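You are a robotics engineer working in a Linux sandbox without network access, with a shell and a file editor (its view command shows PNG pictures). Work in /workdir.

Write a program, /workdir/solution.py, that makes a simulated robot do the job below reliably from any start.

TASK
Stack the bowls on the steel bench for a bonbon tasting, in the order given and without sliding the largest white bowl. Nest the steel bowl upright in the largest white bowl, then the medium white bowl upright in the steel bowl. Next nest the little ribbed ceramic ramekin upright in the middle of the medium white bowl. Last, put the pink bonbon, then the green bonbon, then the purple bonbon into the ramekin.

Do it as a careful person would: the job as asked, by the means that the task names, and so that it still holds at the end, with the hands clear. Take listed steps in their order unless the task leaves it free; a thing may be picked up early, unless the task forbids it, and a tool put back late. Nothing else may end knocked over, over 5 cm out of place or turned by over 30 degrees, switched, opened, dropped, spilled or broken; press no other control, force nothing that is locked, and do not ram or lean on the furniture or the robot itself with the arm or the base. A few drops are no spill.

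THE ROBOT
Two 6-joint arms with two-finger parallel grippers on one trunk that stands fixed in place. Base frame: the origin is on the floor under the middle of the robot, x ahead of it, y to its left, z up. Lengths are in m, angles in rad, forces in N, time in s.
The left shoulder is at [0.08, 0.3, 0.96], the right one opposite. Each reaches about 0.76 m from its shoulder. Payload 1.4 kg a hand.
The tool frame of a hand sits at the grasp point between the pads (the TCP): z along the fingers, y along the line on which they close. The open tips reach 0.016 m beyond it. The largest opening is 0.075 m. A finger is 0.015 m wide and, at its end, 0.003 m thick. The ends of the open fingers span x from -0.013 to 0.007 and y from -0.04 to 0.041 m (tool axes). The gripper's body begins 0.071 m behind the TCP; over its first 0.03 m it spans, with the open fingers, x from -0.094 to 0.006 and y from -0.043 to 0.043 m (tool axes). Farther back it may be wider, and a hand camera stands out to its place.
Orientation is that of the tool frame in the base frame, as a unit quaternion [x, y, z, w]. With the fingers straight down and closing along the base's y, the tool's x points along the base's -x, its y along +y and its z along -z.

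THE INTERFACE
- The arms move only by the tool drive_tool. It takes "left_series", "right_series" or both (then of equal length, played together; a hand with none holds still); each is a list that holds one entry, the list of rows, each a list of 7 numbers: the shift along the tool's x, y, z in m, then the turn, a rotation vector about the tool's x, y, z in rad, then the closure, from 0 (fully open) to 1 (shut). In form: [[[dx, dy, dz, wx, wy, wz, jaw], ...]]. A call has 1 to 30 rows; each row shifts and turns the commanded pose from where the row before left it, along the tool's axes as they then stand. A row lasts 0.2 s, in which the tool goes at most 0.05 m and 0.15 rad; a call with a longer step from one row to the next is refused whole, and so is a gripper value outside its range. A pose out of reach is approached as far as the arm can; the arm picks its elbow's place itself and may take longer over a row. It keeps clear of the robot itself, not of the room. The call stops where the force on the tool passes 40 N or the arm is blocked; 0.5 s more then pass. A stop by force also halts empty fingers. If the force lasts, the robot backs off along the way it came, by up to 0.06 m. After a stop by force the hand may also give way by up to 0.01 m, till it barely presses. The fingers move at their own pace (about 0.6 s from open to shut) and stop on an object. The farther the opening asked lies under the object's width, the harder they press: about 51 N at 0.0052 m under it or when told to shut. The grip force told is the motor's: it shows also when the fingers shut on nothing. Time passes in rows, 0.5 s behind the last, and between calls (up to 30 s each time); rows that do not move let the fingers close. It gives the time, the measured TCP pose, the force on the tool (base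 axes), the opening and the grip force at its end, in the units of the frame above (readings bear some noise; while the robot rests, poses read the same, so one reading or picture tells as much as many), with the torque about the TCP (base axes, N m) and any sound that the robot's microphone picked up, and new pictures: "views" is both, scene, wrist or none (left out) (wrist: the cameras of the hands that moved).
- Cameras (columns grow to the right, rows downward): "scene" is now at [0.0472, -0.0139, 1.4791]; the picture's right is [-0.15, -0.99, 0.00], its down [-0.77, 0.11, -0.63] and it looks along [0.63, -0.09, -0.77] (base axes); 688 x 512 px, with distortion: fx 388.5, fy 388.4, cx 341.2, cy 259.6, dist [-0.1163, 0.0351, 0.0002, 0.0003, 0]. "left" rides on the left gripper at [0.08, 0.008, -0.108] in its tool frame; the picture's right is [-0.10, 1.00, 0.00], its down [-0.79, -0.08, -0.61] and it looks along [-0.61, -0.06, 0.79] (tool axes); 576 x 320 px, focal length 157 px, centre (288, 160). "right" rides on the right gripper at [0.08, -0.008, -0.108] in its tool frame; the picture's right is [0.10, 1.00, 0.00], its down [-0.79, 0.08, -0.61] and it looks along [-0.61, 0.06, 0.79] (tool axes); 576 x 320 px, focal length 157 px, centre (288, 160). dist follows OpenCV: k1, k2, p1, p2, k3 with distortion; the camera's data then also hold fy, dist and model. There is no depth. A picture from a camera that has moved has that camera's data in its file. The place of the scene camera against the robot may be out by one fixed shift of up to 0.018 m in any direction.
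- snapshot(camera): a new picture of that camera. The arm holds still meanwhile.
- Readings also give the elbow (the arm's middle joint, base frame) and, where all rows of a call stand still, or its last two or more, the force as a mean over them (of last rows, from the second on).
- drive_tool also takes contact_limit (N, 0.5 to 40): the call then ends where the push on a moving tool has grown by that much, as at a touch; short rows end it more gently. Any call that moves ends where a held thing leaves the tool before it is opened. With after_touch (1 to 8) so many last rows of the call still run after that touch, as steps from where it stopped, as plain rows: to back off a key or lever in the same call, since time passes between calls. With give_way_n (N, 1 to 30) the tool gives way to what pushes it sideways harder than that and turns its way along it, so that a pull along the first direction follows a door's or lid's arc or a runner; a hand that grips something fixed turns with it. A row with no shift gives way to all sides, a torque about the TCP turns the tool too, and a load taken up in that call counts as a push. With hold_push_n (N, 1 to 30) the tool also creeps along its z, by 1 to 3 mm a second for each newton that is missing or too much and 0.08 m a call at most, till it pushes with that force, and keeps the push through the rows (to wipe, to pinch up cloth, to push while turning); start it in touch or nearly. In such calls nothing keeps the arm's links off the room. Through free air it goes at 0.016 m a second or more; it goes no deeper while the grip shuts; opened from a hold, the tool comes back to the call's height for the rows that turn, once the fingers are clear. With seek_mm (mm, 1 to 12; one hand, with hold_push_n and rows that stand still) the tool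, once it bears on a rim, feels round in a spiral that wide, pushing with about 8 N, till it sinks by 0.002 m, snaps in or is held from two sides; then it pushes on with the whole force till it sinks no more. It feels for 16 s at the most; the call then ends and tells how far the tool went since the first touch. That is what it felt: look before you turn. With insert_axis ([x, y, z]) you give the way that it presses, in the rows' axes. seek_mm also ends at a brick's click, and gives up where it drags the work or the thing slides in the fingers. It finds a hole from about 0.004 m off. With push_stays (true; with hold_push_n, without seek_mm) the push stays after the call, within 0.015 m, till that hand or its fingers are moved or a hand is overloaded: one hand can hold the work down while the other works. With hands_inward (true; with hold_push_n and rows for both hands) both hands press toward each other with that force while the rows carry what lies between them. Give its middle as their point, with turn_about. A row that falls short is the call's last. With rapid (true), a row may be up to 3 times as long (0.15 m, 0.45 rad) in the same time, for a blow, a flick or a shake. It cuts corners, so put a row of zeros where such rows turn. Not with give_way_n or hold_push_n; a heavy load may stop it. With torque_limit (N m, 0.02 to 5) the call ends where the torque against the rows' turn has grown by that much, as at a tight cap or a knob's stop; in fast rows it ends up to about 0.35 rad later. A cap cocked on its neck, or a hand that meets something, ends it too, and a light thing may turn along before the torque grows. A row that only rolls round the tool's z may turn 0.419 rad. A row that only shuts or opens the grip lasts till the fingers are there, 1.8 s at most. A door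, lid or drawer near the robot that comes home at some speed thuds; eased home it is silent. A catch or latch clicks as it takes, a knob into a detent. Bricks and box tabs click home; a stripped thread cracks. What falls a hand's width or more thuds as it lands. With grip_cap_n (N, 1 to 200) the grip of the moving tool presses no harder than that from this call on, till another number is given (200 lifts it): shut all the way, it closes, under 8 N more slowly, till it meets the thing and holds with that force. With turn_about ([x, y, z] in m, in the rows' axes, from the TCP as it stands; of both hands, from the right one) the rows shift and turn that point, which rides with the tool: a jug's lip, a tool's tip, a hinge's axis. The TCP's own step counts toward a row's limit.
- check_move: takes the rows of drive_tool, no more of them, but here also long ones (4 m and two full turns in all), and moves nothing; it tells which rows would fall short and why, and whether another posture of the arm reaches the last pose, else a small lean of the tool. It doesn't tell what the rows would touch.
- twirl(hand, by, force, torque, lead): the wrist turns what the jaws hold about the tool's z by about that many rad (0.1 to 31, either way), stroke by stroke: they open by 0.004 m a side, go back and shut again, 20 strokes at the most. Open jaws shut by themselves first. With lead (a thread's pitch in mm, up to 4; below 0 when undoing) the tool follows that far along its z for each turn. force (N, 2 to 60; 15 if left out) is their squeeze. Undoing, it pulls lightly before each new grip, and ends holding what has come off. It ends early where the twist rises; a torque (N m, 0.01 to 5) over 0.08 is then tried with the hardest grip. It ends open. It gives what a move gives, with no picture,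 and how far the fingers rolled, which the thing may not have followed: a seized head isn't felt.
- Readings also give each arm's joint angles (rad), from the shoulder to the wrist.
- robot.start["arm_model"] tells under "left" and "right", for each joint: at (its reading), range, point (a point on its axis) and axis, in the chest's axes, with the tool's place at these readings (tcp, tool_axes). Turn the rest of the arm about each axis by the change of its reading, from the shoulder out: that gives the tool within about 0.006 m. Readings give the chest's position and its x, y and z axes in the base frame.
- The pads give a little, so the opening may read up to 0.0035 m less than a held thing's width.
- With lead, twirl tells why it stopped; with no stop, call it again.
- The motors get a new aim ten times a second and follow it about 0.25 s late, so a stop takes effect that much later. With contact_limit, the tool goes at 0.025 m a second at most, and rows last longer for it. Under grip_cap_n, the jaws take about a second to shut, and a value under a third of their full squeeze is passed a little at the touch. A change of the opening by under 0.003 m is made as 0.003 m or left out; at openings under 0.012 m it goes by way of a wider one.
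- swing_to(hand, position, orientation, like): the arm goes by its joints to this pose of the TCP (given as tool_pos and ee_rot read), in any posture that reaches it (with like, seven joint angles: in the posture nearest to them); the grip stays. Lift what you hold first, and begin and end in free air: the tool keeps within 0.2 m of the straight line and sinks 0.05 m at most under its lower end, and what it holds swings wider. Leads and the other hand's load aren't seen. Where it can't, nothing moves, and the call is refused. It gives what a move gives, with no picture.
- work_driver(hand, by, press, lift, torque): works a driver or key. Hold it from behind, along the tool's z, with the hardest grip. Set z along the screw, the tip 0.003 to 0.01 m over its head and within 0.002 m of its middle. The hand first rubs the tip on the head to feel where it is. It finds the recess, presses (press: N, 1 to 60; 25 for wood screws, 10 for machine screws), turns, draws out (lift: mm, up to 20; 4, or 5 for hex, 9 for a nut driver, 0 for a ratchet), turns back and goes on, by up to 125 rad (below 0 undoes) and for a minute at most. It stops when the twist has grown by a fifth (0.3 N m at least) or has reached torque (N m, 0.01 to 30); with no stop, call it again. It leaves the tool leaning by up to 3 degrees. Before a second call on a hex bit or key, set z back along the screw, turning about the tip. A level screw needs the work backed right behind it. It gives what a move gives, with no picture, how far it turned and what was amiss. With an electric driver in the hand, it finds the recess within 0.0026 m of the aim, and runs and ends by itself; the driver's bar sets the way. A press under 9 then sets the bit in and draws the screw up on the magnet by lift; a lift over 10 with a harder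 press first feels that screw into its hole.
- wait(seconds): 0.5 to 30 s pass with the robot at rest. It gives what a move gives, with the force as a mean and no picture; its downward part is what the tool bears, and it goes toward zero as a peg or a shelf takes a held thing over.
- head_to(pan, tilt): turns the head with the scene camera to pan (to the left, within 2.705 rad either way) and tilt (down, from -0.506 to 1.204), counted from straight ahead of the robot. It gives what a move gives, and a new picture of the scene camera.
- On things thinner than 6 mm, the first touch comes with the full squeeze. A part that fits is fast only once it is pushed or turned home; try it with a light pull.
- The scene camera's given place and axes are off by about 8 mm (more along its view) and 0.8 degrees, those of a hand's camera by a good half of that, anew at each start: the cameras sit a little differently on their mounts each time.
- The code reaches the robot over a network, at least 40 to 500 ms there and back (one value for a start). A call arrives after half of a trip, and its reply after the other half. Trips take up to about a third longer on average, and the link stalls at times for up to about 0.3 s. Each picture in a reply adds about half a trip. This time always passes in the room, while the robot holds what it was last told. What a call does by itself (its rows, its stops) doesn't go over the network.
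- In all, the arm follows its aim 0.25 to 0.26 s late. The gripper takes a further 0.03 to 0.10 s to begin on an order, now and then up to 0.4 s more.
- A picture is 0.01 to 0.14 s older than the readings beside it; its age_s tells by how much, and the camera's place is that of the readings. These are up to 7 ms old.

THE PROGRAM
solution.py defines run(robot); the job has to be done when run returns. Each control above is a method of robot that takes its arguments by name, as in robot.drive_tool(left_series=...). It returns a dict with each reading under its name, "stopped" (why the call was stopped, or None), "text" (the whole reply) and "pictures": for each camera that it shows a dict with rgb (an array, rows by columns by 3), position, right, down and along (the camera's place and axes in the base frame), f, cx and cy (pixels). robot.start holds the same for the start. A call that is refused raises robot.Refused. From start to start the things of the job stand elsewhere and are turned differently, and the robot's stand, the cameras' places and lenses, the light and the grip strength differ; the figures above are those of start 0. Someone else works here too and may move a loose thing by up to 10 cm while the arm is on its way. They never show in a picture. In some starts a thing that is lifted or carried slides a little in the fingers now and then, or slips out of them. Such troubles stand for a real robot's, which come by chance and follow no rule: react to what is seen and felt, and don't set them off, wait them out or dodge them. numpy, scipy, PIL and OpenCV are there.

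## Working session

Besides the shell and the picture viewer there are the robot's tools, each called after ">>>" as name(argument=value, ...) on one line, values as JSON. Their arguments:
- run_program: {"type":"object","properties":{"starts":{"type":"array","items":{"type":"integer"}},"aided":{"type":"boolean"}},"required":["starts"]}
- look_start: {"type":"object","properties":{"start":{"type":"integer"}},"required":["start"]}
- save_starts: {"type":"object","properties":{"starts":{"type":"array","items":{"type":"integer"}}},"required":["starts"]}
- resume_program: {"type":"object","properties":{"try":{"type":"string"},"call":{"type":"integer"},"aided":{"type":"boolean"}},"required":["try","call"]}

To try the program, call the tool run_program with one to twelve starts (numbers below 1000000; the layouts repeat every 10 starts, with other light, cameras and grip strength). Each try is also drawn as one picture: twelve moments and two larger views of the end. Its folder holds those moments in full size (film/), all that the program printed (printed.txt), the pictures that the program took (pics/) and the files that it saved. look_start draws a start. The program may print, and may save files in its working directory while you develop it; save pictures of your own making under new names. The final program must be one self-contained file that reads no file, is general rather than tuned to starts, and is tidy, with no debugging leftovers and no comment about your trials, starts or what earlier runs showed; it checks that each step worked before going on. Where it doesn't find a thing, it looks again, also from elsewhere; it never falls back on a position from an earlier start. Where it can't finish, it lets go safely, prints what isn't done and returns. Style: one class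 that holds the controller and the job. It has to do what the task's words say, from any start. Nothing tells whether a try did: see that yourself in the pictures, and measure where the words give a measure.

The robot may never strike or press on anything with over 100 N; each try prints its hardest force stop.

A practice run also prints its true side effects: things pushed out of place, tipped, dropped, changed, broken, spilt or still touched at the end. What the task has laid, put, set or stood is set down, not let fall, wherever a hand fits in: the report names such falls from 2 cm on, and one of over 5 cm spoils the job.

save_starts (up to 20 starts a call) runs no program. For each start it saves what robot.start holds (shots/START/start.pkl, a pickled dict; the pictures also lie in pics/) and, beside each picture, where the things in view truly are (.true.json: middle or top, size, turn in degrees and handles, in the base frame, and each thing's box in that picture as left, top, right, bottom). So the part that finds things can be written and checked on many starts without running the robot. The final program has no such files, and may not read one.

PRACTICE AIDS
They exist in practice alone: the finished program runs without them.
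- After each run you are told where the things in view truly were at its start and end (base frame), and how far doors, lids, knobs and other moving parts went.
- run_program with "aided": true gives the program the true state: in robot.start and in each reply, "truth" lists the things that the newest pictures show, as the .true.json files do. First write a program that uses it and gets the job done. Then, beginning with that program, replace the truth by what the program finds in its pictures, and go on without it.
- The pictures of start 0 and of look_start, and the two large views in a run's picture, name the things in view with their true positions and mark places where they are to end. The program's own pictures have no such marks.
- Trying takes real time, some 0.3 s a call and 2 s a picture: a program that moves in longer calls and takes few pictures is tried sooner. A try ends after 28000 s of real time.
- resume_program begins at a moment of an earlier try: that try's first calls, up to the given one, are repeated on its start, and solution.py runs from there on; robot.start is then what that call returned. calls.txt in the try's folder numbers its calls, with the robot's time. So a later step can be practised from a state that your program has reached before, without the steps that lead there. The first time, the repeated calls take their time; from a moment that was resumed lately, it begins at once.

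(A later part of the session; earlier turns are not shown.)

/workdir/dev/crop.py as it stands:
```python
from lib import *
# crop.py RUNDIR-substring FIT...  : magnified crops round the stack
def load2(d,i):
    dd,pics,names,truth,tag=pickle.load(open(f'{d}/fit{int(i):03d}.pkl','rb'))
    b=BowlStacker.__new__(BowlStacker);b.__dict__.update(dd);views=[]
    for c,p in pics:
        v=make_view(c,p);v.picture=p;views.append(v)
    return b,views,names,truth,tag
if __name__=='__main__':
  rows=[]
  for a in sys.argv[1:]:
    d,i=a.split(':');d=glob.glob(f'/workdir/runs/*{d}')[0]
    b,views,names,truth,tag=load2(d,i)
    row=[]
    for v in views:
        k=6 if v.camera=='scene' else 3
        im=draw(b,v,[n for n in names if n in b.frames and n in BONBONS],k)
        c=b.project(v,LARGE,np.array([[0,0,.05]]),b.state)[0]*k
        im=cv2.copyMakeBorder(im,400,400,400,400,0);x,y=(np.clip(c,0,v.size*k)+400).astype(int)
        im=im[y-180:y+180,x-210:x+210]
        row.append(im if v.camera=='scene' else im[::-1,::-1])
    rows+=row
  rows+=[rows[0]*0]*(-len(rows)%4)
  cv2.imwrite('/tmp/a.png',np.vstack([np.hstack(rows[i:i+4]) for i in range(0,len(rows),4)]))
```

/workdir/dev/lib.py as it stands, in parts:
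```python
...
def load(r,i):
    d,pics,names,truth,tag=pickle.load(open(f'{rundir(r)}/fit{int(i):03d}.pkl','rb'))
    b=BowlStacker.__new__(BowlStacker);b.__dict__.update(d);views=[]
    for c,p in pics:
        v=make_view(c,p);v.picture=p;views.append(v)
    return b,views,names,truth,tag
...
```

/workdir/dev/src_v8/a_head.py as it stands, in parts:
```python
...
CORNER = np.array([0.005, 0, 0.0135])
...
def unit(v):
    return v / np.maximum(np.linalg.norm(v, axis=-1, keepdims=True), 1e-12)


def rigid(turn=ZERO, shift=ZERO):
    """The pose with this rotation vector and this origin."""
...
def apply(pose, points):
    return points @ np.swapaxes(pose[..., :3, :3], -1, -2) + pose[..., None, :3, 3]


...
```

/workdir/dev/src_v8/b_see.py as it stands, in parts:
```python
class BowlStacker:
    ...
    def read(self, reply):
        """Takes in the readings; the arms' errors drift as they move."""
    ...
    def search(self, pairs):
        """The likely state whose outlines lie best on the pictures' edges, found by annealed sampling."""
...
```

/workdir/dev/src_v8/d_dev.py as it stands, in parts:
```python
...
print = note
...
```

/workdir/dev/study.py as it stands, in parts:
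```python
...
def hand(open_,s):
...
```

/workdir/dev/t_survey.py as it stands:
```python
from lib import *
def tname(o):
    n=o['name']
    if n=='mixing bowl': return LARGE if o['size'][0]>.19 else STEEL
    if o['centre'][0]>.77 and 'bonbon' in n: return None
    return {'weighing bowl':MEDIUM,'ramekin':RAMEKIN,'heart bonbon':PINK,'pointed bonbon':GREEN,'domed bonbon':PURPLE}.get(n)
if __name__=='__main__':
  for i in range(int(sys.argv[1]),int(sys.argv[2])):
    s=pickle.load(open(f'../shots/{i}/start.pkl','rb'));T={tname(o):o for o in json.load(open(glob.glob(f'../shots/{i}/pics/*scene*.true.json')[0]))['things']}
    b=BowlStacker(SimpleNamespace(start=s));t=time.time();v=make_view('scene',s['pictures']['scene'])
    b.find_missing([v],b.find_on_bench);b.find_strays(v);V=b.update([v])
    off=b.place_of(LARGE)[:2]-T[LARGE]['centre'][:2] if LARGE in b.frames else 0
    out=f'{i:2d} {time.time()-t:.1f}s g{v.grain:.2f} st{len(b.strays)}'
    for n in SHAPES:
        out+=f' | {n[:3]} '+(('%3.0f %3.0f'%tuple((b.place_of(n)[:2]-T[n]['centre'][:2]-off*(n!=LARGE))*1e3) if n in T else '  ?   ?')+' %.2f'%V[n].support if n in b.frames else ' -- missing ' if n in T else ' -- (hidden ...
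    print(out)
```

```bash
cd /workdir/dev; awk '/TAKE left green/{n++} n==2||n==3' /workdir/runs/040_start48/dev.txt | grep -v "^.\{0,14\}  fit" | cut -c1-150 | head -90
```

```text
[249   362s] TAKE left green bonbon pitch 44 gape 0.046
[250   366s]     jaws l 46.0 -> 45.6 F 0.0 moved [-1.1  0.5  0.9]
[251   373s]     move l to [606.2 369.8 984.6] miss [-0.9 -1.2 -1.2] 0.2deg lean 0 calls 1 bias [-3 -2 -4  2 -1 -1]
[255   377s]     move l to [614.8 366.0 945.5] miss [0.6 1.8 3.4] 0.3deg lean 0 calls 2 bias [-3 -7  6 -3 -2 -3]
[260   382s]     move l to [619.3 361.8 922.2] miss [0.1 1.4 0.4] 0.1deg lean 0 calls 3 bias [ -2 -10  10  -6  -2  -1]
[261   383s]     move l to [619.3 361.8 911.2] miss [ 0.3 -0.6  3.9] 0.5deg lean 0 calls 1 bias [-2 -6  9 -5 -1 -1]
[262   384s]     ease, moved [ 0.1  0.8 -0.9] bias [-1.6 -1.3 15.6  2.7  2.9 -1.0]
[262   384s]     touch -2.0 -> -0.2
[264   384s]     CLOSED IN along 0.1 side 1.7 up -0.1
[336   466s]     jaws l 27.4 -> 25.8 F 1.7 moved [ 0.0 -0.1  0.1]
[337   467s]     ease, moved [ 1.2  0.0 -0.2] bias [ -1.6 -10.3   9.9  -5.8  -2.3  -1.0]
[341   472s]     jaws l 26.6 -> 25.5 F 4.2 moved [-0.2  0.1  0.3]
[342   473s]     ease, moved [ 0.8 -0.9  1.3] bias [ -1.6 -10.3   9.9  -5.8  -2.3  -1.0]
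[346   478s]     jaws l 26.6 -> 24.9 F 0.9 moved [ 0.7 -0.0  0.8]
[346   478s]     PINCHED False 24.9 F 0.9
[347   479s]     ease, moved [-0.3 -0.3  1.0] bias [-0.8 -5.1  5.0 -2.9 -1.1 -0.5]
[348   480s]     jaws l 46.0 -> 45.9 F 0.2 moved [1.9 0.7 4.4]
[348   480s]     let go, moved [1.6 0.4 5.4]
The left hand has no good grip on the green bonbon.
[348   480s] GO ON
[349   481s]     ease, moved [ 0.8 -0.4  2.6] bias [0.0 0.0 0.0 0.0 0.0 0.0]
[350   483s]     jaws l 50.9 -> 51.0 F 0.0 moved [0.1 0.5 0.6]
[350   483s]     let go, moved [0.9 0.2 3.2]
[351   485s]     move l to [613.9 367.4 964.7] miss [ 0.7 -1.3 -3.6] 0.3deg lean 0 calls 1 bias [-1 -2 -3  3  0 -2]
[352   491s]     move l to [ 250.0  550.0 1100.0] miss [ 0.1 -1.4  2.3] 0.4deg lean 0 calls 1 bias [-1 -1  0  1  3 -1]
[353   491s] TAKE left green bonbon pitch 44 gape 0.046
[354   496s]     jaws l 46.0 -> 45.9 F 0.0 moved [-1.2 -0.7 -0.6]
[355   502s]     move l to [603.0 371.0 984.6] miss [-1.6 -0.6 -6.9] 1.0deg lean 0 calls 1 bias [-2 -3 -6  1  1 -2]
[358   505s]     move l to [609.9 366.7 945.5] miss [ 0.8 -0.8 -0.4] 0.3deg lean 0 calls 1 bias [-2 -3 -7  4  2 -1]
[360   505s]     TRIAL pushed -4.5 aim -1.5 narrowest 25.5
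[361   508s]     move l to [613.1 363.5 922.2] miss [0.7 0.5 0.6] 0.2deg lean 0 calls 1 bias [-2 -4 -6  4  3 -1]
[362   509s]     move l to [613.1 363.5 911.2] miss [1.0 0.8 3.9] 0.3deg lean 0 calls 1 bias [-1 -4  1  0  4 -1]
[363   510s]     ease, moved [-0.3  0.2  0.3] bias [-1.9  5.0  0.1 13.6  7.5 -1.2]
[363   510s]     touch -0.8 -> -0.1
[365   510s]     CLOSED IN along -0.4 side 2.0 up -0.2
[399   548s]     jaws l 30.0 -> 28.3 F 0.9 moved [ 0.2  0.2 -0.1]
[405   554s]     jaws l 28.8 -> 27.2 F 1.0 moved [1.4 0.6 0.4]
[415   565s]     jaws l 28.0 -> 26.6 F 2.6 moved [ 0.4  1.5 -0.1]
[416   566s]     ease, moved [0.4 0.0 5.4] bias [-1.9 -3.9 -5.7  4.4  2.9 -1.2]
[426   579s]     jaws l 26.9 -> 25.5 F 1.5 moved [0.0 0.0 0.1]
[427   580s]     ease, moved [ 0.6 -0.2  4.9] bias [-1.9 -3.9 -5.7  4.4  2.9 -1.2]
[428   582s]     PINCHED False 24.9 F 0.2
[429   584s]     ease, moved [0.4 0.1 3.0] bias [-1.0 -2.0 -2.8  2.2  1.4 -0.6]
[430   585s]     jaws l 46.0 -> 46.2 F 0.2 moved [ 0.2 -0.4 -0.1]
[430   585s]     let go, moved [ 0.6 -0.3  2.9]
The left hand has no good grip on the green bonbon.
[430   585s] GO ON
[431   586s]     ease, moved [ 0.6 -0.6  1.4] bias [0.0 0.0 0.0 0.0 0.0 0.0]
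[432   587s]     jaws l 51.2 -> 51.0 F 0.0 moved [ 0.1  0.2 -0.1]
[432   587s]     let go, moved [ 0.7 -0.4  1.3]
[433   589s]     move l to [608.3 369.3 964.7] miss [ 0.8 -2.1 -1.4] 0.5deg lean 0 calls 1 bias [-3 -4  5 -2 -3 -4]
[434   596s]     move l to [ 250.0  550.0 1100.0] miss [ 0.5 -0.4  0.7] 0.4deg lean 0 calls 1 bias [-3 -2  4 -1 -2 -2]
```

```bash
cd /workdir/dev; for s in 46 48; do grep -B9 -A2 "left the tool" /workdir/runs/040_start$s/dev.txt | head -13 | cut -c1-220; done;  grep -B7 -A1 "left the tool" /workdir/runs/037_start40/dev.txt | head -9 | cut -c1-220; grep -B7 -A1 "left the tool" /workdir/runs/039_start32/dev.txt | head -9 | cut -c1-220
```

```text
[101   139s]   fit21 lar 97/76 ste 84/- med 90/- ram 92/88 pin 100/- gre 100/100 pur 100/0x | ram err [-3.3  0.9  0.1] tilt 0/0 rel [-29.0 410.0 -20.0] lar [639.0 -11.0]
[104   144s]     move l to [570.3 372.8 945.4] miss [-0.5  0.7  0.6] 0.5deg lean 0 calls 3 bias [-2  3 -2  2 -5 -4]
[106   144s]   fit22 lar 98/86 ste 85/- med 88/- ram -/79 pin 100/- gre 100/100 pur 100/0x | ram err [-3.3  1.4  0.1] tilt 0/0 rel [-29.0 410.0 -20.0] lar [639.0 -11.0]
[106   144s]     CLOSED IN along -0.0 side -1.3 up 0.2
[107   146s]     jaws l 0.0 -> 6.2 F 52.1 moved [-0.0  0.9 -0.8]
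[109   149s]     move l to [569.8 372.9 969.8] miss [ 0.4  0.6 -0.9] 0.4deg lean 0 calls 2 bias [ -2 -14 -14 -25 -10  -8]
[111   149s]   fit23 lar 100/87 ste 92/- med 88/- ram 55/71 pin 100/- gre 100/100 pur 100/0x | ram err [-3.5  2.3 -0.6] tilt 1/0 rel [-30.0 407.0   3.0] lar [639.0 -11.0]
[111   149s] LAY left ramekin medium white bowl
[111   149s]   release cost 1.8 at [0.0 0.0 6.9] tilt 0
   !! 112 drive_tool stopped in row 7 (left hand): the held thing left the tool; the commanded pose is now the measured one {}
The left arm stopped: stopped in row 7 (left hand): the held thing left the tool; the commanded pose is now the measured one
[113   153s] GO ON
[114   154s]     ease, moved [1.3 0.3 1.5] bias [ -0.9  -7.0  -7.0 -12.5  -4.8  -4.0]
[110   155s]     move l to [639.1 316.3 973.0] miss [-1.5  0.2 -0.0] 0.2deg lean 0 calls 2 bias [ 1  0 -1  0  3  2]
[112   155s]   fit23 lar 91/89 ste 83/- med 82/- ram 82/77 pin 100/100 gre 100/- pur 100/100 | ram err [-1.7  3.9  0.0] tilt 0/0 rel [ 37.0 431.0 -20.0] lar [645.0 -88.0]
[113   158s]     move l to [646.7 312.7 944.2] miss [-0.9 -0.9  0.7] 0.3deg lean 0 calls 1 bias [ 1  1 -2 -1  5  1]
[115   158s]   fit24 lar 92/75 ste 88/- med 84/- ram -/84 pin 100/100 gre 100/100 pur 100/100 | ram err [-1.8  3.7  0.1] tilt 0/0 rel [ 37.0 431.0 -20.0] lar [645.0 -88.0]
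[115   158s]     CLOSED IN along -0.8 side -1.1 up 1.3
[116   160s]     jaws l 0.0 -> 5.6 F 60.1 moved [1.2 0.8 0.4]
[118   163s]     move l to [646.7 312.8 971.0] miss [ 0.4  0.2 -2.2] 0.5deg lean 0 calls 2 bias [  1 -20 -11 -32  -2  -7]
[120   163s]   fit25 lar 89/89 ste 86/- med 83/- ram 100/84 pin 100/100 gre 100/- pur 100/100 | ram err [-2.5  4.6 -0.7] tilt 3/1 rel [ 39.0 427.0   0.0] lar [645.0 -88.0]
[120   163s]   release cost 3.0 at [0.0 0.0 9.1] tilt 0
   !! 121 drive_tool stopped in row 10 (left hand): the held thing left the tool; the commanded pose is now the measured one {}
The left arm stopped: stopped in row 10 (left hand): the held thing left the tool; the commanded pose is now the measured one
[122   168s] GO ON
[123   169s]     ease, moved [ 1.5 -0.2  1.8] bias [  0.5 -10.2  -5.6 -16.2  -1.1  -3.4]
[ 99   131s]   fit21 lar 99/83 ste 81/- med 82/61 ram 89/85 pin 100/- gre 100/100 pur 100/100 | ram err [ 1.4  1.3 -0.2] tilt 0/0 rel [ 31.0 390.0 -20.0] lar [579.0 -39.0]
[101   134s]     move l to [579.6 324.8 974.9] miss [-0.0  1.0  2.4] 0.1deg lean 0 calls 2 bias [ 1 -4  1  0  0 -1]
[103   134s]   fit22 lar 99/74 ste 86/- med 82/100 ram 86/92 pin 100/- gre 100/100 pur 100/100 | ram err [ 1.4  1.5 -0.2] tilt 0/0 rel [ 31.0 390.0 -20.0] lar [579.0 -39.0]
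[107   140s]     move l to [585.5 321.4 945.8] miss [-1.0  1.2  1.1] 0.1deg lean 0 calls 4 bias [  1  -2  13 -11   0   3]
[109   140s]   fit23 lar 98/73 ste 86/- med 85/- ram -/85 pin 100/- gre 100/100 pur 100/100 | ram err [ 1.7  1.7 -0.2] tilt 0/0 rel [ 31.0 390.0 -20.0] lar [579.0 -39.0]
[109   140s]     CLOSED IN along -1.8 side 0.4 up 0.6
[110   142s]     jaws l 0.0 -> 6.4 F 50.6 moved [-0.8 -0.1 -3.9]
   !! 111 drive_tool stopped in row 4 (left hand): the held thing left the tool; the commanded pose is now the measured one {}
The left arm stopped: stopped in row 4 (left hand): the held thing left the tool; the commanded pose is now the measured one
[ 61    90s]     move l to [609.7  93.9 969.2] miss [-0.1 -0.3  0.6] 0.3deg lean 0 calls 1 bias [-1  3 -4 -1  0 -1]
[ 63    90s]   fit14 lar 95/86 ste 79/- med 92/79 pin 100/100 gre 100/- pur 100/100 | med err [-2.4 -0.4  0.4] tilt 0/0 rel [ 47.0 198.0  -8.0] lar [638.0 -61.0]
[ 63    90s]     CLOSED IN along -1.0 side 1.1 up 0.5
[ 64    93s]     jaws l 0.0 -> 4.4 F 51.1 moved [ 0.4 -0.1 -0.1]
[ 66    95s]     move l to [610.2  94.5 994.5] miss [ 1.5 -0.3 -0.5] 0.3deg lean 0 calls 2 bias [  0 -16 -16 -27   0  -7]
[ 68    95s]   fit15 lar 95/91 ste 73/- med 93/83 ram 100/- pin 100/100 gre 100/- pur 100/100 | med err [-1.7 -0.1  0.0] tilt 4/4 rel [ 47.0 195.0  10.0] lar [638.0 -61.0]
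[ 68    95s]   release cost 1.5 at [0.0 0.0 4.3] tilt 0
   !! 69 drive_tool stopped in row 5 (left hand): the held thing left the tool; the commanded pose is now the measured one {}
The left arm stopped: stopped in row 5 (left hand): the held thing left the tool; the commanded pose is now the measured one
```

```bash
cd /workdir/dev; cat > drift.py <<'EOF'
from crop import *
from t_survey import tname
import re
for d in sorted(sum([glob.glob(f'/workdir/runs/{int(r):03d}_start*') for r in sys.argv[1:]],[])):
    lines=open(d+'/dev.txt').read().split('\n'); L=pickle.load(open(d+'/log.pkl','rb')); hand=name=None
    for i,l in enumerate(lines):
        m=re.search(r'TAKE (\w+) (\w+ \w+) pitch (\d+)',l)
        if m: hand,name,pitch=m.groups()
        if 'CLOSED IN' in l and 'bonbon' in name:
            j=next((j for j in range(i,len(lines)) if 'PINCHED' in lines[j] or 'TAKE' in lines[j]),None)
            if j is None or 'TAKE' in lines[j]: continue
            c0,c1=int(l[1:].split()[0]),int(lines[j][1:].split()[0])
            def P(c):
                while hand+'_tool_pos' not in L[c-1][2]: c-=1
                r=L[c-1][2]; return rigid(Rotation.from_quat(r[hand+'_ee_rot']).as_rotvec(),r[hand+'_tool_pos'])
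            a=unit(P(c0)[:3,2]*[1,1,0]); M=np.array([a,np.cross(Z,a),Z])
            ce=next((int(x[1:].split()[0]) for x in lines[i:j] if 'ease' in x),c1+1)-1
            D=lambda c:M@(apply(P(c),CORNER[None])-apply(P(c0),CORNER[None]))[0]*1e3
            T=lambda c:next((np.array(o['centre']) for o in L[c-1][2].get('truth',[]) if tname(o)==name),np.full(3,np.nan))
            ok='True' in lines[j] and not any('does not hold' in x for x in lines[j:j+5])
            f=lambda v:' '.join(f'{x:5.1f}' for x in v)
            print(d[14:17],d[-2:],name[:3],hand[0],pitch,'OK ' if ok else 'BAD','n%2d'%(ce-c0),'at',f(map(float,l.split()[-5::2])),'| drift',f(D(ce)),'| end',f(D(c1)),'| push',f(M@(T(ce)-T(c0))*1e3),'|',f(M@(T(c1)-T(c0))*1e3),lines[j].split()[-3])
EOF
python drift.py 40 37 | grep -v "^037 4[25]"
```

```text
037 40 pin r 48 OK  n22 at   0.1  -0.3   1.8 | drift  -1.1   1.7  -0.0 | end  -0.4   2.4   0.6 | push  -0.2   4.5   0.0 |  -0.2   4.5   1.0 28.0
037 40 gre l 36 OK  n16 at  -0.2   2.2  -1.4 | drift  -0.2   1.6   0.1 | end   0.7   3.4   1.8 | push   0.0   3.6   0.0 |   0.6   4.4   2.0 29.2
037 40 pur l 32 OK  n46 at  -0.5   0.8  -1.5 | drift  -0.2   1.0   0.2 | end  -0.1   0.8   0.2 | push   0.3   1.0   1.0 |   0.3   1.0   1.0 28.0
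037 41 pin r 48 OK  n22 at   1.8  -0.5   3.6 | drift  -0.5   0.6   0.2 | end   0.5   0.6   0.6 | push  -0.5   0.9   0.0 |  -0.5   0.9   0.0 27.2
037 41 gre l 44 OK  n18 at  -0.8  -0.9  -0.1 | drift  -0.5  -3.0  -0.3 | end   0.0  -3.5   0.3 | push   0.1  -4.5   0.0 |   0.1  -4.5   0.0 27.5
037 41 gre r 48 OK  n14 at   1.9  -1.0  -1.3 | drift  -0.4  -2.9  -0.1 | end   0.3  -4.3   0.1 | push  -0.2  -5.7   0.0 |  -0.2  -5.7   0.0 27.5
037 41 pur l 36 OK  n16 at  -0.2   1.4   0.2 | drift   0.1   2.1   0.5 | end   0.2   1.5   0.5 | push  -0.2   2.2   1.0 |  -0.2   2.2   1.0 27.9
037 43 pin r 48 OK  n14 at   1.2  -1.2  -0.0 | drift   0.2   0.8   0.0 | end   0.3   0.7   0.8 | push  -0.7   0.7   0.0 |  -0.0   1.4   1.0 28.4
037 43 gre l 40 OK  n16 at   1.1   1.2  -1.7 | drift   0.1   0.3  -0.2 | end   0.2   0.4   0.1 | push   0.7   2.1   0.0 |  -0.0   1.4   0.0 28.1
037 43 pur l 28 BAD n18 at  -0.3   1.3  -1.0 | drift  -0.3  -1.3   0.1 | end   0.1  -0.5   0.8 | push   0.5  -1.3   0.0 |   1.8  -0.8   0.0 27.4
037 43 pur l 28 OK  n14 at  -1.2  -0.5   1.0 | drift  -0.2  -1.7  -0.2 | end   0.2  -2.1   0.0 | push   0.4  -4.5   1.0 |   0.4  -4.5   1.0 27.7
037 44 pin r 48 OK  n14 at  -1.2   0.3   1.1 | drift   0.8   1.6  -0.2 | end   1.0   2.3  -0.1 | push   0.3   1.4   1.0 |   0.3   1.4   1.0 28.4
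037 44 pin r 44 OK  n12 at  -0.9  -0.8   2.0 | drift  -0.2   2.9   0.2 | end  -0.9   3.2   0.8 | push   0.6   1.9   1.0 |   1.0   2.8   1.0 28.1
037 44 gre r 44 OK  n14 at   0.6   0.7   4.6 | drift   0.9  -1.9   0.0 | end   1.3  -2.7   0.2 | push   0.0   0.0   0.0 |   0.0   0.0   0.0 27.0
037 44 pur r 48 OK  n14 at  -1.2   0.4  -0.5 | drift  -0.4  -0.6   0.3 | end   0.2  -1.3   1.1 | push   0.1  -1.0   1.0 |   0.2  -2.0   1.0 29.3
037 47 pin r 32 OK  n18 at   1.3  -1.6   3.1 | drift   0.5   1.5   0.2 | end   0.6   1.6   0.5 | push   0.8   0.6   0.0 |   0.8   0.6   1.0 27.4
037 47 gre l 44 OK  n18 at  -0.6  -1.1  -0.5 | drift   0.3  -0.9  -0.3 | end   0.6  -1.2   1.0 | push   0.2  -2.2   0.0 |  -0.7  -2.7   0.0 27.4
037 48 pin r 48 OK  n12 at  -0.7  -0.3   0.7 | drift   0.2   0.6   0.1 | end   0.3   0.6   0.3 | push   0.5   1.3   1.0 |   0.5   1.3   1.0 29.1
037 48 gre l 44 OK  n14 at  -1.4   1.1  -1.4 | drift  -1.0  -2.4  -0.1 | end  -0.1  -2.8   0.7 | push   0.2  -2.2   0.0 |   0.2  -2.2   0.0 28.0
037 48 gre r 44 OK  n12 at  -1.0   0.3  -1.4 | drift   0.2   0.3  -0.2 | end   0.5   0.1   0.1 | push  -0.1   1.4   0.0 |  -0.1   1.4   0.0 28.3
037 48 pur l 32 BAD n34 at  -0.9   0.5  -2.2 | drift   1.1   0.8   0.2 | end   2.7   3.0   8.1 | push   0.0   0.0   1.0 |   1.4  -0.2   0.0 25.2
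037 48 pur l 32 BAD n22 at   0.2   1.4  -2.8 | drift  -2.0  -0.2  -0.5 | end  -1.9   0.9   0.4 | push   0.8   0.6   1.0 |   2.2   0.4   0.0 26.6
037 48 pur l 32 BAD n22 at   0.6   0.8  -3.6 | drift  -1.9  -0.2   0.5 | end  -2.0   0.2   0.8 | push   2.2   0.3   0.0 |   2.2   0.3   0.0 24.4
037 48 pur l 32 BAD n26 at   0.5  -0.0  -3.3 | drift  -3.3  -0.0   0.9 | end  -3.3  -0.0   0.9 | push   1.7  -2.5   0.0 |   1.7  -2.5   0.0 25.2
037 48 pur l 32 BAD n50 at  -0.4  -1.5  -4.0 | drift  -3.7  -0.1   0.1 | end  -3.6   0.3   0.7 | push   0.1  -3.6   1.0 |   0.1  -3.6   0.0 26.0
037 48 pur l 32 BAD n22 at  -0.0  -0.1  -3.5 | drift  -1.9   1.0   0.1 | end  -2.9   0.2   0.8 | push   1.4  -0.2   0.0 |   3.9  -2.1   0.0 23.2
037 48 pur l 32 BAD n46 at  -1.0  -1.1  -3.1 | drift  -0.1   0.1  -0.1 | end   0.3  -0.7   2.4 | push   1.8  -2.4   0.0 |   4.5  -2.9   0.0 24.4
037 48 pur l 32 BAD n26 at   0.4  -1.5  -2.3 | drift  -3.1   0.7  -0.1 | end  -3.5   0.7   2.0 | push   2.4  -2.1   0.0 |   2.9  -3.0   0.0 24.9
037 48 pur l 32 OK  n26 at  -0.3   0.5  -1.8 | drift  -1.6   0.2  -0.1 | end  -2.2   0.2   3.1 | push   1.4  -0.3   1.0 |   1.4  -0.3   4.0 28.0
037 48 pur r 40 OK  n14 at   0.3   0.1  -1.8 | drift   0.1  -0.0   0.4 | end  -0.1   0.3   1.3 | push  -0.0   1.4   1.0 |  -0.7   0.7   1.0 28.0
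037 49 pin r 48 OK  n10 at  -1.2  -0.0   2.2 | drift  -0.2  -0.2   0.0 | end  -0.0  -0.1   0.2 | push   1.2   2.5   1.0 |   1.2   2.5   1.0 30.2
037 49 gre l 44 OK  n16 at   0.2   0.6  -1.9 | drift  -0.7  -1.3  -0.3 | end  -0.7  -1.5   0.1 | push  -0.7  -0.7   0.0 |  -0.7  -0.7   0.0 28.0
037 49 gre r 44 OK  n10 at   2.3  -0.7  -0.0 | drift  -0.2  -0.5   0.1 | end  -0.1   0.3   1.3 | push   0.4   1.4   0.0 |  -0.5   0.9   1.0 28.8
037 49 pur r 36 OK  n58 at   0.7  -0.8   0.3 | drift  -2.1  -2.9   2.4 | end  -1.7  -3.0   2.1 | push  -0.7  -3.5   1.0 |   0.0  -4.2   0.0 26.7
040 40 pin r 48 OK  n12 at   1.1  -0.3   1.5 | drift   0.1   1.6   0.2 | end   0.4   1.7   0.5 | push   0.6   3.6   1.0 |   0.6   3.6   1.0 28.8
040 40 gre l 44 OK  n26 at   1.1   2.1  -0.2 | drift  -0.0  -0.9  -0.3 | end   0.1  -0.9   0.1 | push   0.0   0.0   0.0 |   0.0   0.0   0.0 26.8
040 40 gre l 44 OK  n16 at   0.0   0.9  -0.7 | drift   0.3  -0.2  -0.2 | end   1.0   0.3   0.6 | push   0.7   0.7   0.0 |   0.7   0.7   0.0 28.8
040 40 pur l 28 OK  n 2 at  -1.5   0.7  -0.5 | drift   0.1  -0.3  -0.1 | end   0.5  -2.0   0.5 | push   0.0   0.0   0.0 |   0.5  -1.3   1.0 27.6
040 42 pin r 48 OK  n18 at  -0.6  -0.3   0.4 | drift   0.3  -0.8   0.0 | end   0.4  -0.9   0.4 | push  -0.0   1.4   1.0 |  -0.0   1.4   1.0 27.3
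040 42 gre l 48 OK  n14 at   0.5   0.2   0.5 | drift   0.3  -2.5  -0.1 | end   0.3  -2.4   0.6 | push  -0.2  -2.2   0.0 |  -0.2  -2.2   0.0 27.3
040 43 pin r 44 OK  n14 at   1.5  -1.7   0.7 | drift  -0.3  -0.3   0.0 | end  -0.2   0.7   0.8 | push   0.7  -0.7   1.0 |   0.0   0.0   1.0 28.1
040 44 pin r 48 OK  n16 at  -0.8   1.9   0.3 | drift   0.3   0.2   0.0 | end   0.2  -0.2   0.2 | push   0.3   2.2   1.0 |   0.3   2.2   0.0 27.8
040 44 gre r 48 OK  n22 at   1.6  -0.8   2.3 | drift   1.3  -0.9   0.0 | end   2.7  -1.9   0.4 | push  -0.3   1.0   0.0 |   1.9   0.6   0.0 27.8
040 44 pur r 44 OK  n16 at   0.5  -1.5  -0.6 | drift  -1.3  -2.4   0.1 | end  -1.2  -3.6   1.4 | push   0.6  -5.1   1.0 |  -0.5  -6.0   1.0 27.5
040 45 pin r 48 OK  n10 at   0.9  -0.4   1.7 | drift   0.4   1.0   0.2 | end   0.5   0.8   0.3 | push   1.1   2.6   1.0 |   1.1   2.6   1.0 30.6
040 45 gre l 44 OK  n16 at  -2.0   0.5  -0.4 | drift   0.1  -0.4  -0.2 | end   0.3  -0.3   0.2 | push   0.0   0.0   0.0 |   0.0   0.0   0.0 28.9
040 45 gre r 48 OK  n16 at   0.6   0.7  -1.1 | drift   0.3   0.3  -0.1 | end   0.4   0.6   0.2 | push   0.0   0.0   0.0 |   0.0   0.0   0.0 27.9
040 46 pin r 48 OK  n20 at  -0.2  -1.2  -0.8 | drift  -1.8   2.4  -0.3 | end  -1.7   2.6   0.3 | push  -0.5   0.9   1.0 |   0.4   1.3   1.0 28.9
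040 46 gre l 48 OK  n28 at  -0.8   1.0  -0.9 | drift  -0.2  -0.3   0.1 | end   0.4  -0.8   0.2 | push   0.0   0.0   0.0 |   0.0   0.0   0.0 28.1
040 46 pur l 28 OK  n24 at  -0.9   0.5   0.2 | drift   0.1   0.9  -0.6 | end   0.1   0.7  -0.2 | push   0.4   0.9   1.0 |   0.4   0.9   1.0 28.1
040 47 pin r 48 OK  n16 at  -0.3  -1.0   1.2 | drift   0.5  -0.3  -0.1 | end   0.0   0.6   0.7 | push   0.4  -0.9   1.0 |   0.0   0.0   1.0 27.7
040 47 gre l 44 OK  n22 at  -1.6   0.0  -0.4 | drift   1.0   0.7  -0.4 | end   1.0   1.4   0.4 | push   0.0   0.0   0.0 |   0.0   0.0   1.0 27.7
040 47 gre r 48 OK  n16 at  -1.0   2.0  -0.8 | drift   0.6   1.6   0.8 | end   0.7   1.7   0.8 | push  -0.4   3.1   0.0 |  -0.4   3.1   0.0 29.2
040 47 pur l 24 OK  n 2 at  -0.5   0.8   1.0 | drift  -0.2   1.2   0.0 | end  -1.9  -2.5   0.1 | push   0.0   0.0   0.0 |   0.6  -1.9   1.0 29.2
040 48 pin r 48 OK  n20 at   0.6  -0.6  -0.4 | drift  -0.1   0.1  -0.1 | end   0.5  -0.1   0.2 | push   0.5   2.2   1.0 |   0.5   2.2   1.0 26.9
040 48 gre l 44 BAD n72 at   0.1   1.7  -0.1 | drift   0.1   0.6   0.7 | end  -1.2  -2.3   1.0 | push  -0.6   0.8   0.0 |  -4.4  -0.9   0.0 24.9
040 48 gre l 44 BAD n50 at  -0.4   2.0  -0.2 | drift  -1.6  -0.2  -0.3 | end  -0.0   0.2   5.5 | push  -3.1  -0.8   0.0 |  -4.4  -0.6   0.0 24.9
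040 48 gre l 44 BAD n12 at  -0.8   1.9  -0.4 | drift   0.8  -0.2   0.1 | end  -1.1  -2.0   1.5 | push  -0.5   0.8   0.0 |  -7.5  -1.3   0.0 24.4
040 48 gre l 44 OK  n12 at  -0.6   1.5  -0.5 | drift   0.3  -0.4   0.0 | end   0.8   0.5   0.5 | push   0.0   0.0   0.0 |   1.3  -0.4   0.0 29.1
040 48 pur l 32 BAD n30 at   0.5   1.4  -0.5 | drift  -0.8   0.8   0.2 | end  -1.2   0.0   0.8 | push   1.2   1.9   1.0 |   3.6  -0.1   0.0 26.3
040 48 pur l 32 BAD n14 at  -1.3  -0.1  -1.1 | drift  -0.9  -0.5  -0.4 | end  -0.7  -0.0   0.2 | push  -0.3  -1.4   0.0 |  -0.3  -1.4   0.0 28.6
040 48 pur l 32 BAD n16 at  -1.0   0.7  -0.8 | drift  -1.2   2.4  -0.1 | end  -3.3   0.8   0.8 | push   0.8   0.6   0.0 |   3.6   0.1   0.0 25.2
040 48 pur l 32 BAD n20 at   0.1  -0.1  -0.6 | drift  -0.6   1.0   0.1 | end  -0.2   0.4   4.0 | push   0.0   0.0   1.0 |   3.4  -1.3   0.0 25.5
040 48 pur l 32 OK  n20 at   0.1  -1.1  -0.4 | drift  -2.2   1.4  -0.1 | end  -1.9   1.5   1.5 | push   1.4  -0.3   1.0 |   1.9  -1.2   1.0 27.2
040 49 pin r 48 OK  n12 at  -0.6  -0.5   1.2 | drift  -0.3   1.9   0.0 | end  -0.3   2.0   0.3 | push   0.6   4.4   1.0 |   0.6   4.4   1.0 30.2
```

```bash
cd /workdir/dev; ls; cat build.sh; wc -l src/*.py
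```

```text
an1.py
an2.py
bl.py
build.sh
cal.py
cal2.py
capscan.py
carry.py
chk.py
cl.py
cl2.py
closings.pkl
col.py
crop.py
crop2.py
crop3.py
crop4.py
decoy.py
drift.py
e1.py
e11.py
e12.py
e13.py
e14.py
e15.py
e20.py
e21.py
e22.py
e23.py
e24.py
e25.py
ed.py
fing.py
fric.py
fz.py
ga.py
gf.py
gf2.py
gg.py
grips.py
held.py
hf.py
ho.py
inhand.py
jw.py
k.py
kin.py
lib.py
look.py
m2.py
mine.py
near.py
ov.py
ov2.pkl
ov2.py
ov3.py
pin.py
prof.py
prof2.py
prof3.py
prof4.py
reg.pkl
reg.py
reg2.pkl
reg2.py
res4.pkl
rim.py
rp.py
rp1.py
show.py
slog.py
src
src_v1
src_v2
src_v3
src_v4
src_v5
src_v6
src_v7
src_v7b
src_v8
study.py
summ.py
t1.py
t_plan.py
t_survey.py
t_tilt.py
tz.py
vis.py
win.py
zoom.py
zr.py
zz.py
#!/bin/bash
cd /workdir/dev
if [ "$1" = clean ]; then cat src/a_head.py src/b_see.py src/c_act.py > ../solution.py; else cat src/a_head.py src/b_see.py src/c_act.py src/d_dev.py > ../solution.py; fi
python -m py_compile ../solution.py && wc -l ../solution.py; rm -rf ../__pycache__
   448 src/a_head.py
   473 src/b_see.py
   583 src/c_act.py
    97 src/d_dev.py
    27 src/x_drop.py
    69 src/x_exp.py
    61 src/x_exp10.py
    63 src/x_exp11.py
    47 src/x_exp2.py
    62 src/x_exp3.py
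    53 src/x_exp4.py
    57 src/x_exp5.py
    59 src/x_exp6.py
    52 src/x_exp7.py
    62 src/x_exp8.py
    70 src/x_exp9.py
    16 src/x_jaw1.py
    13 src/x_press.py
  2312 total
```

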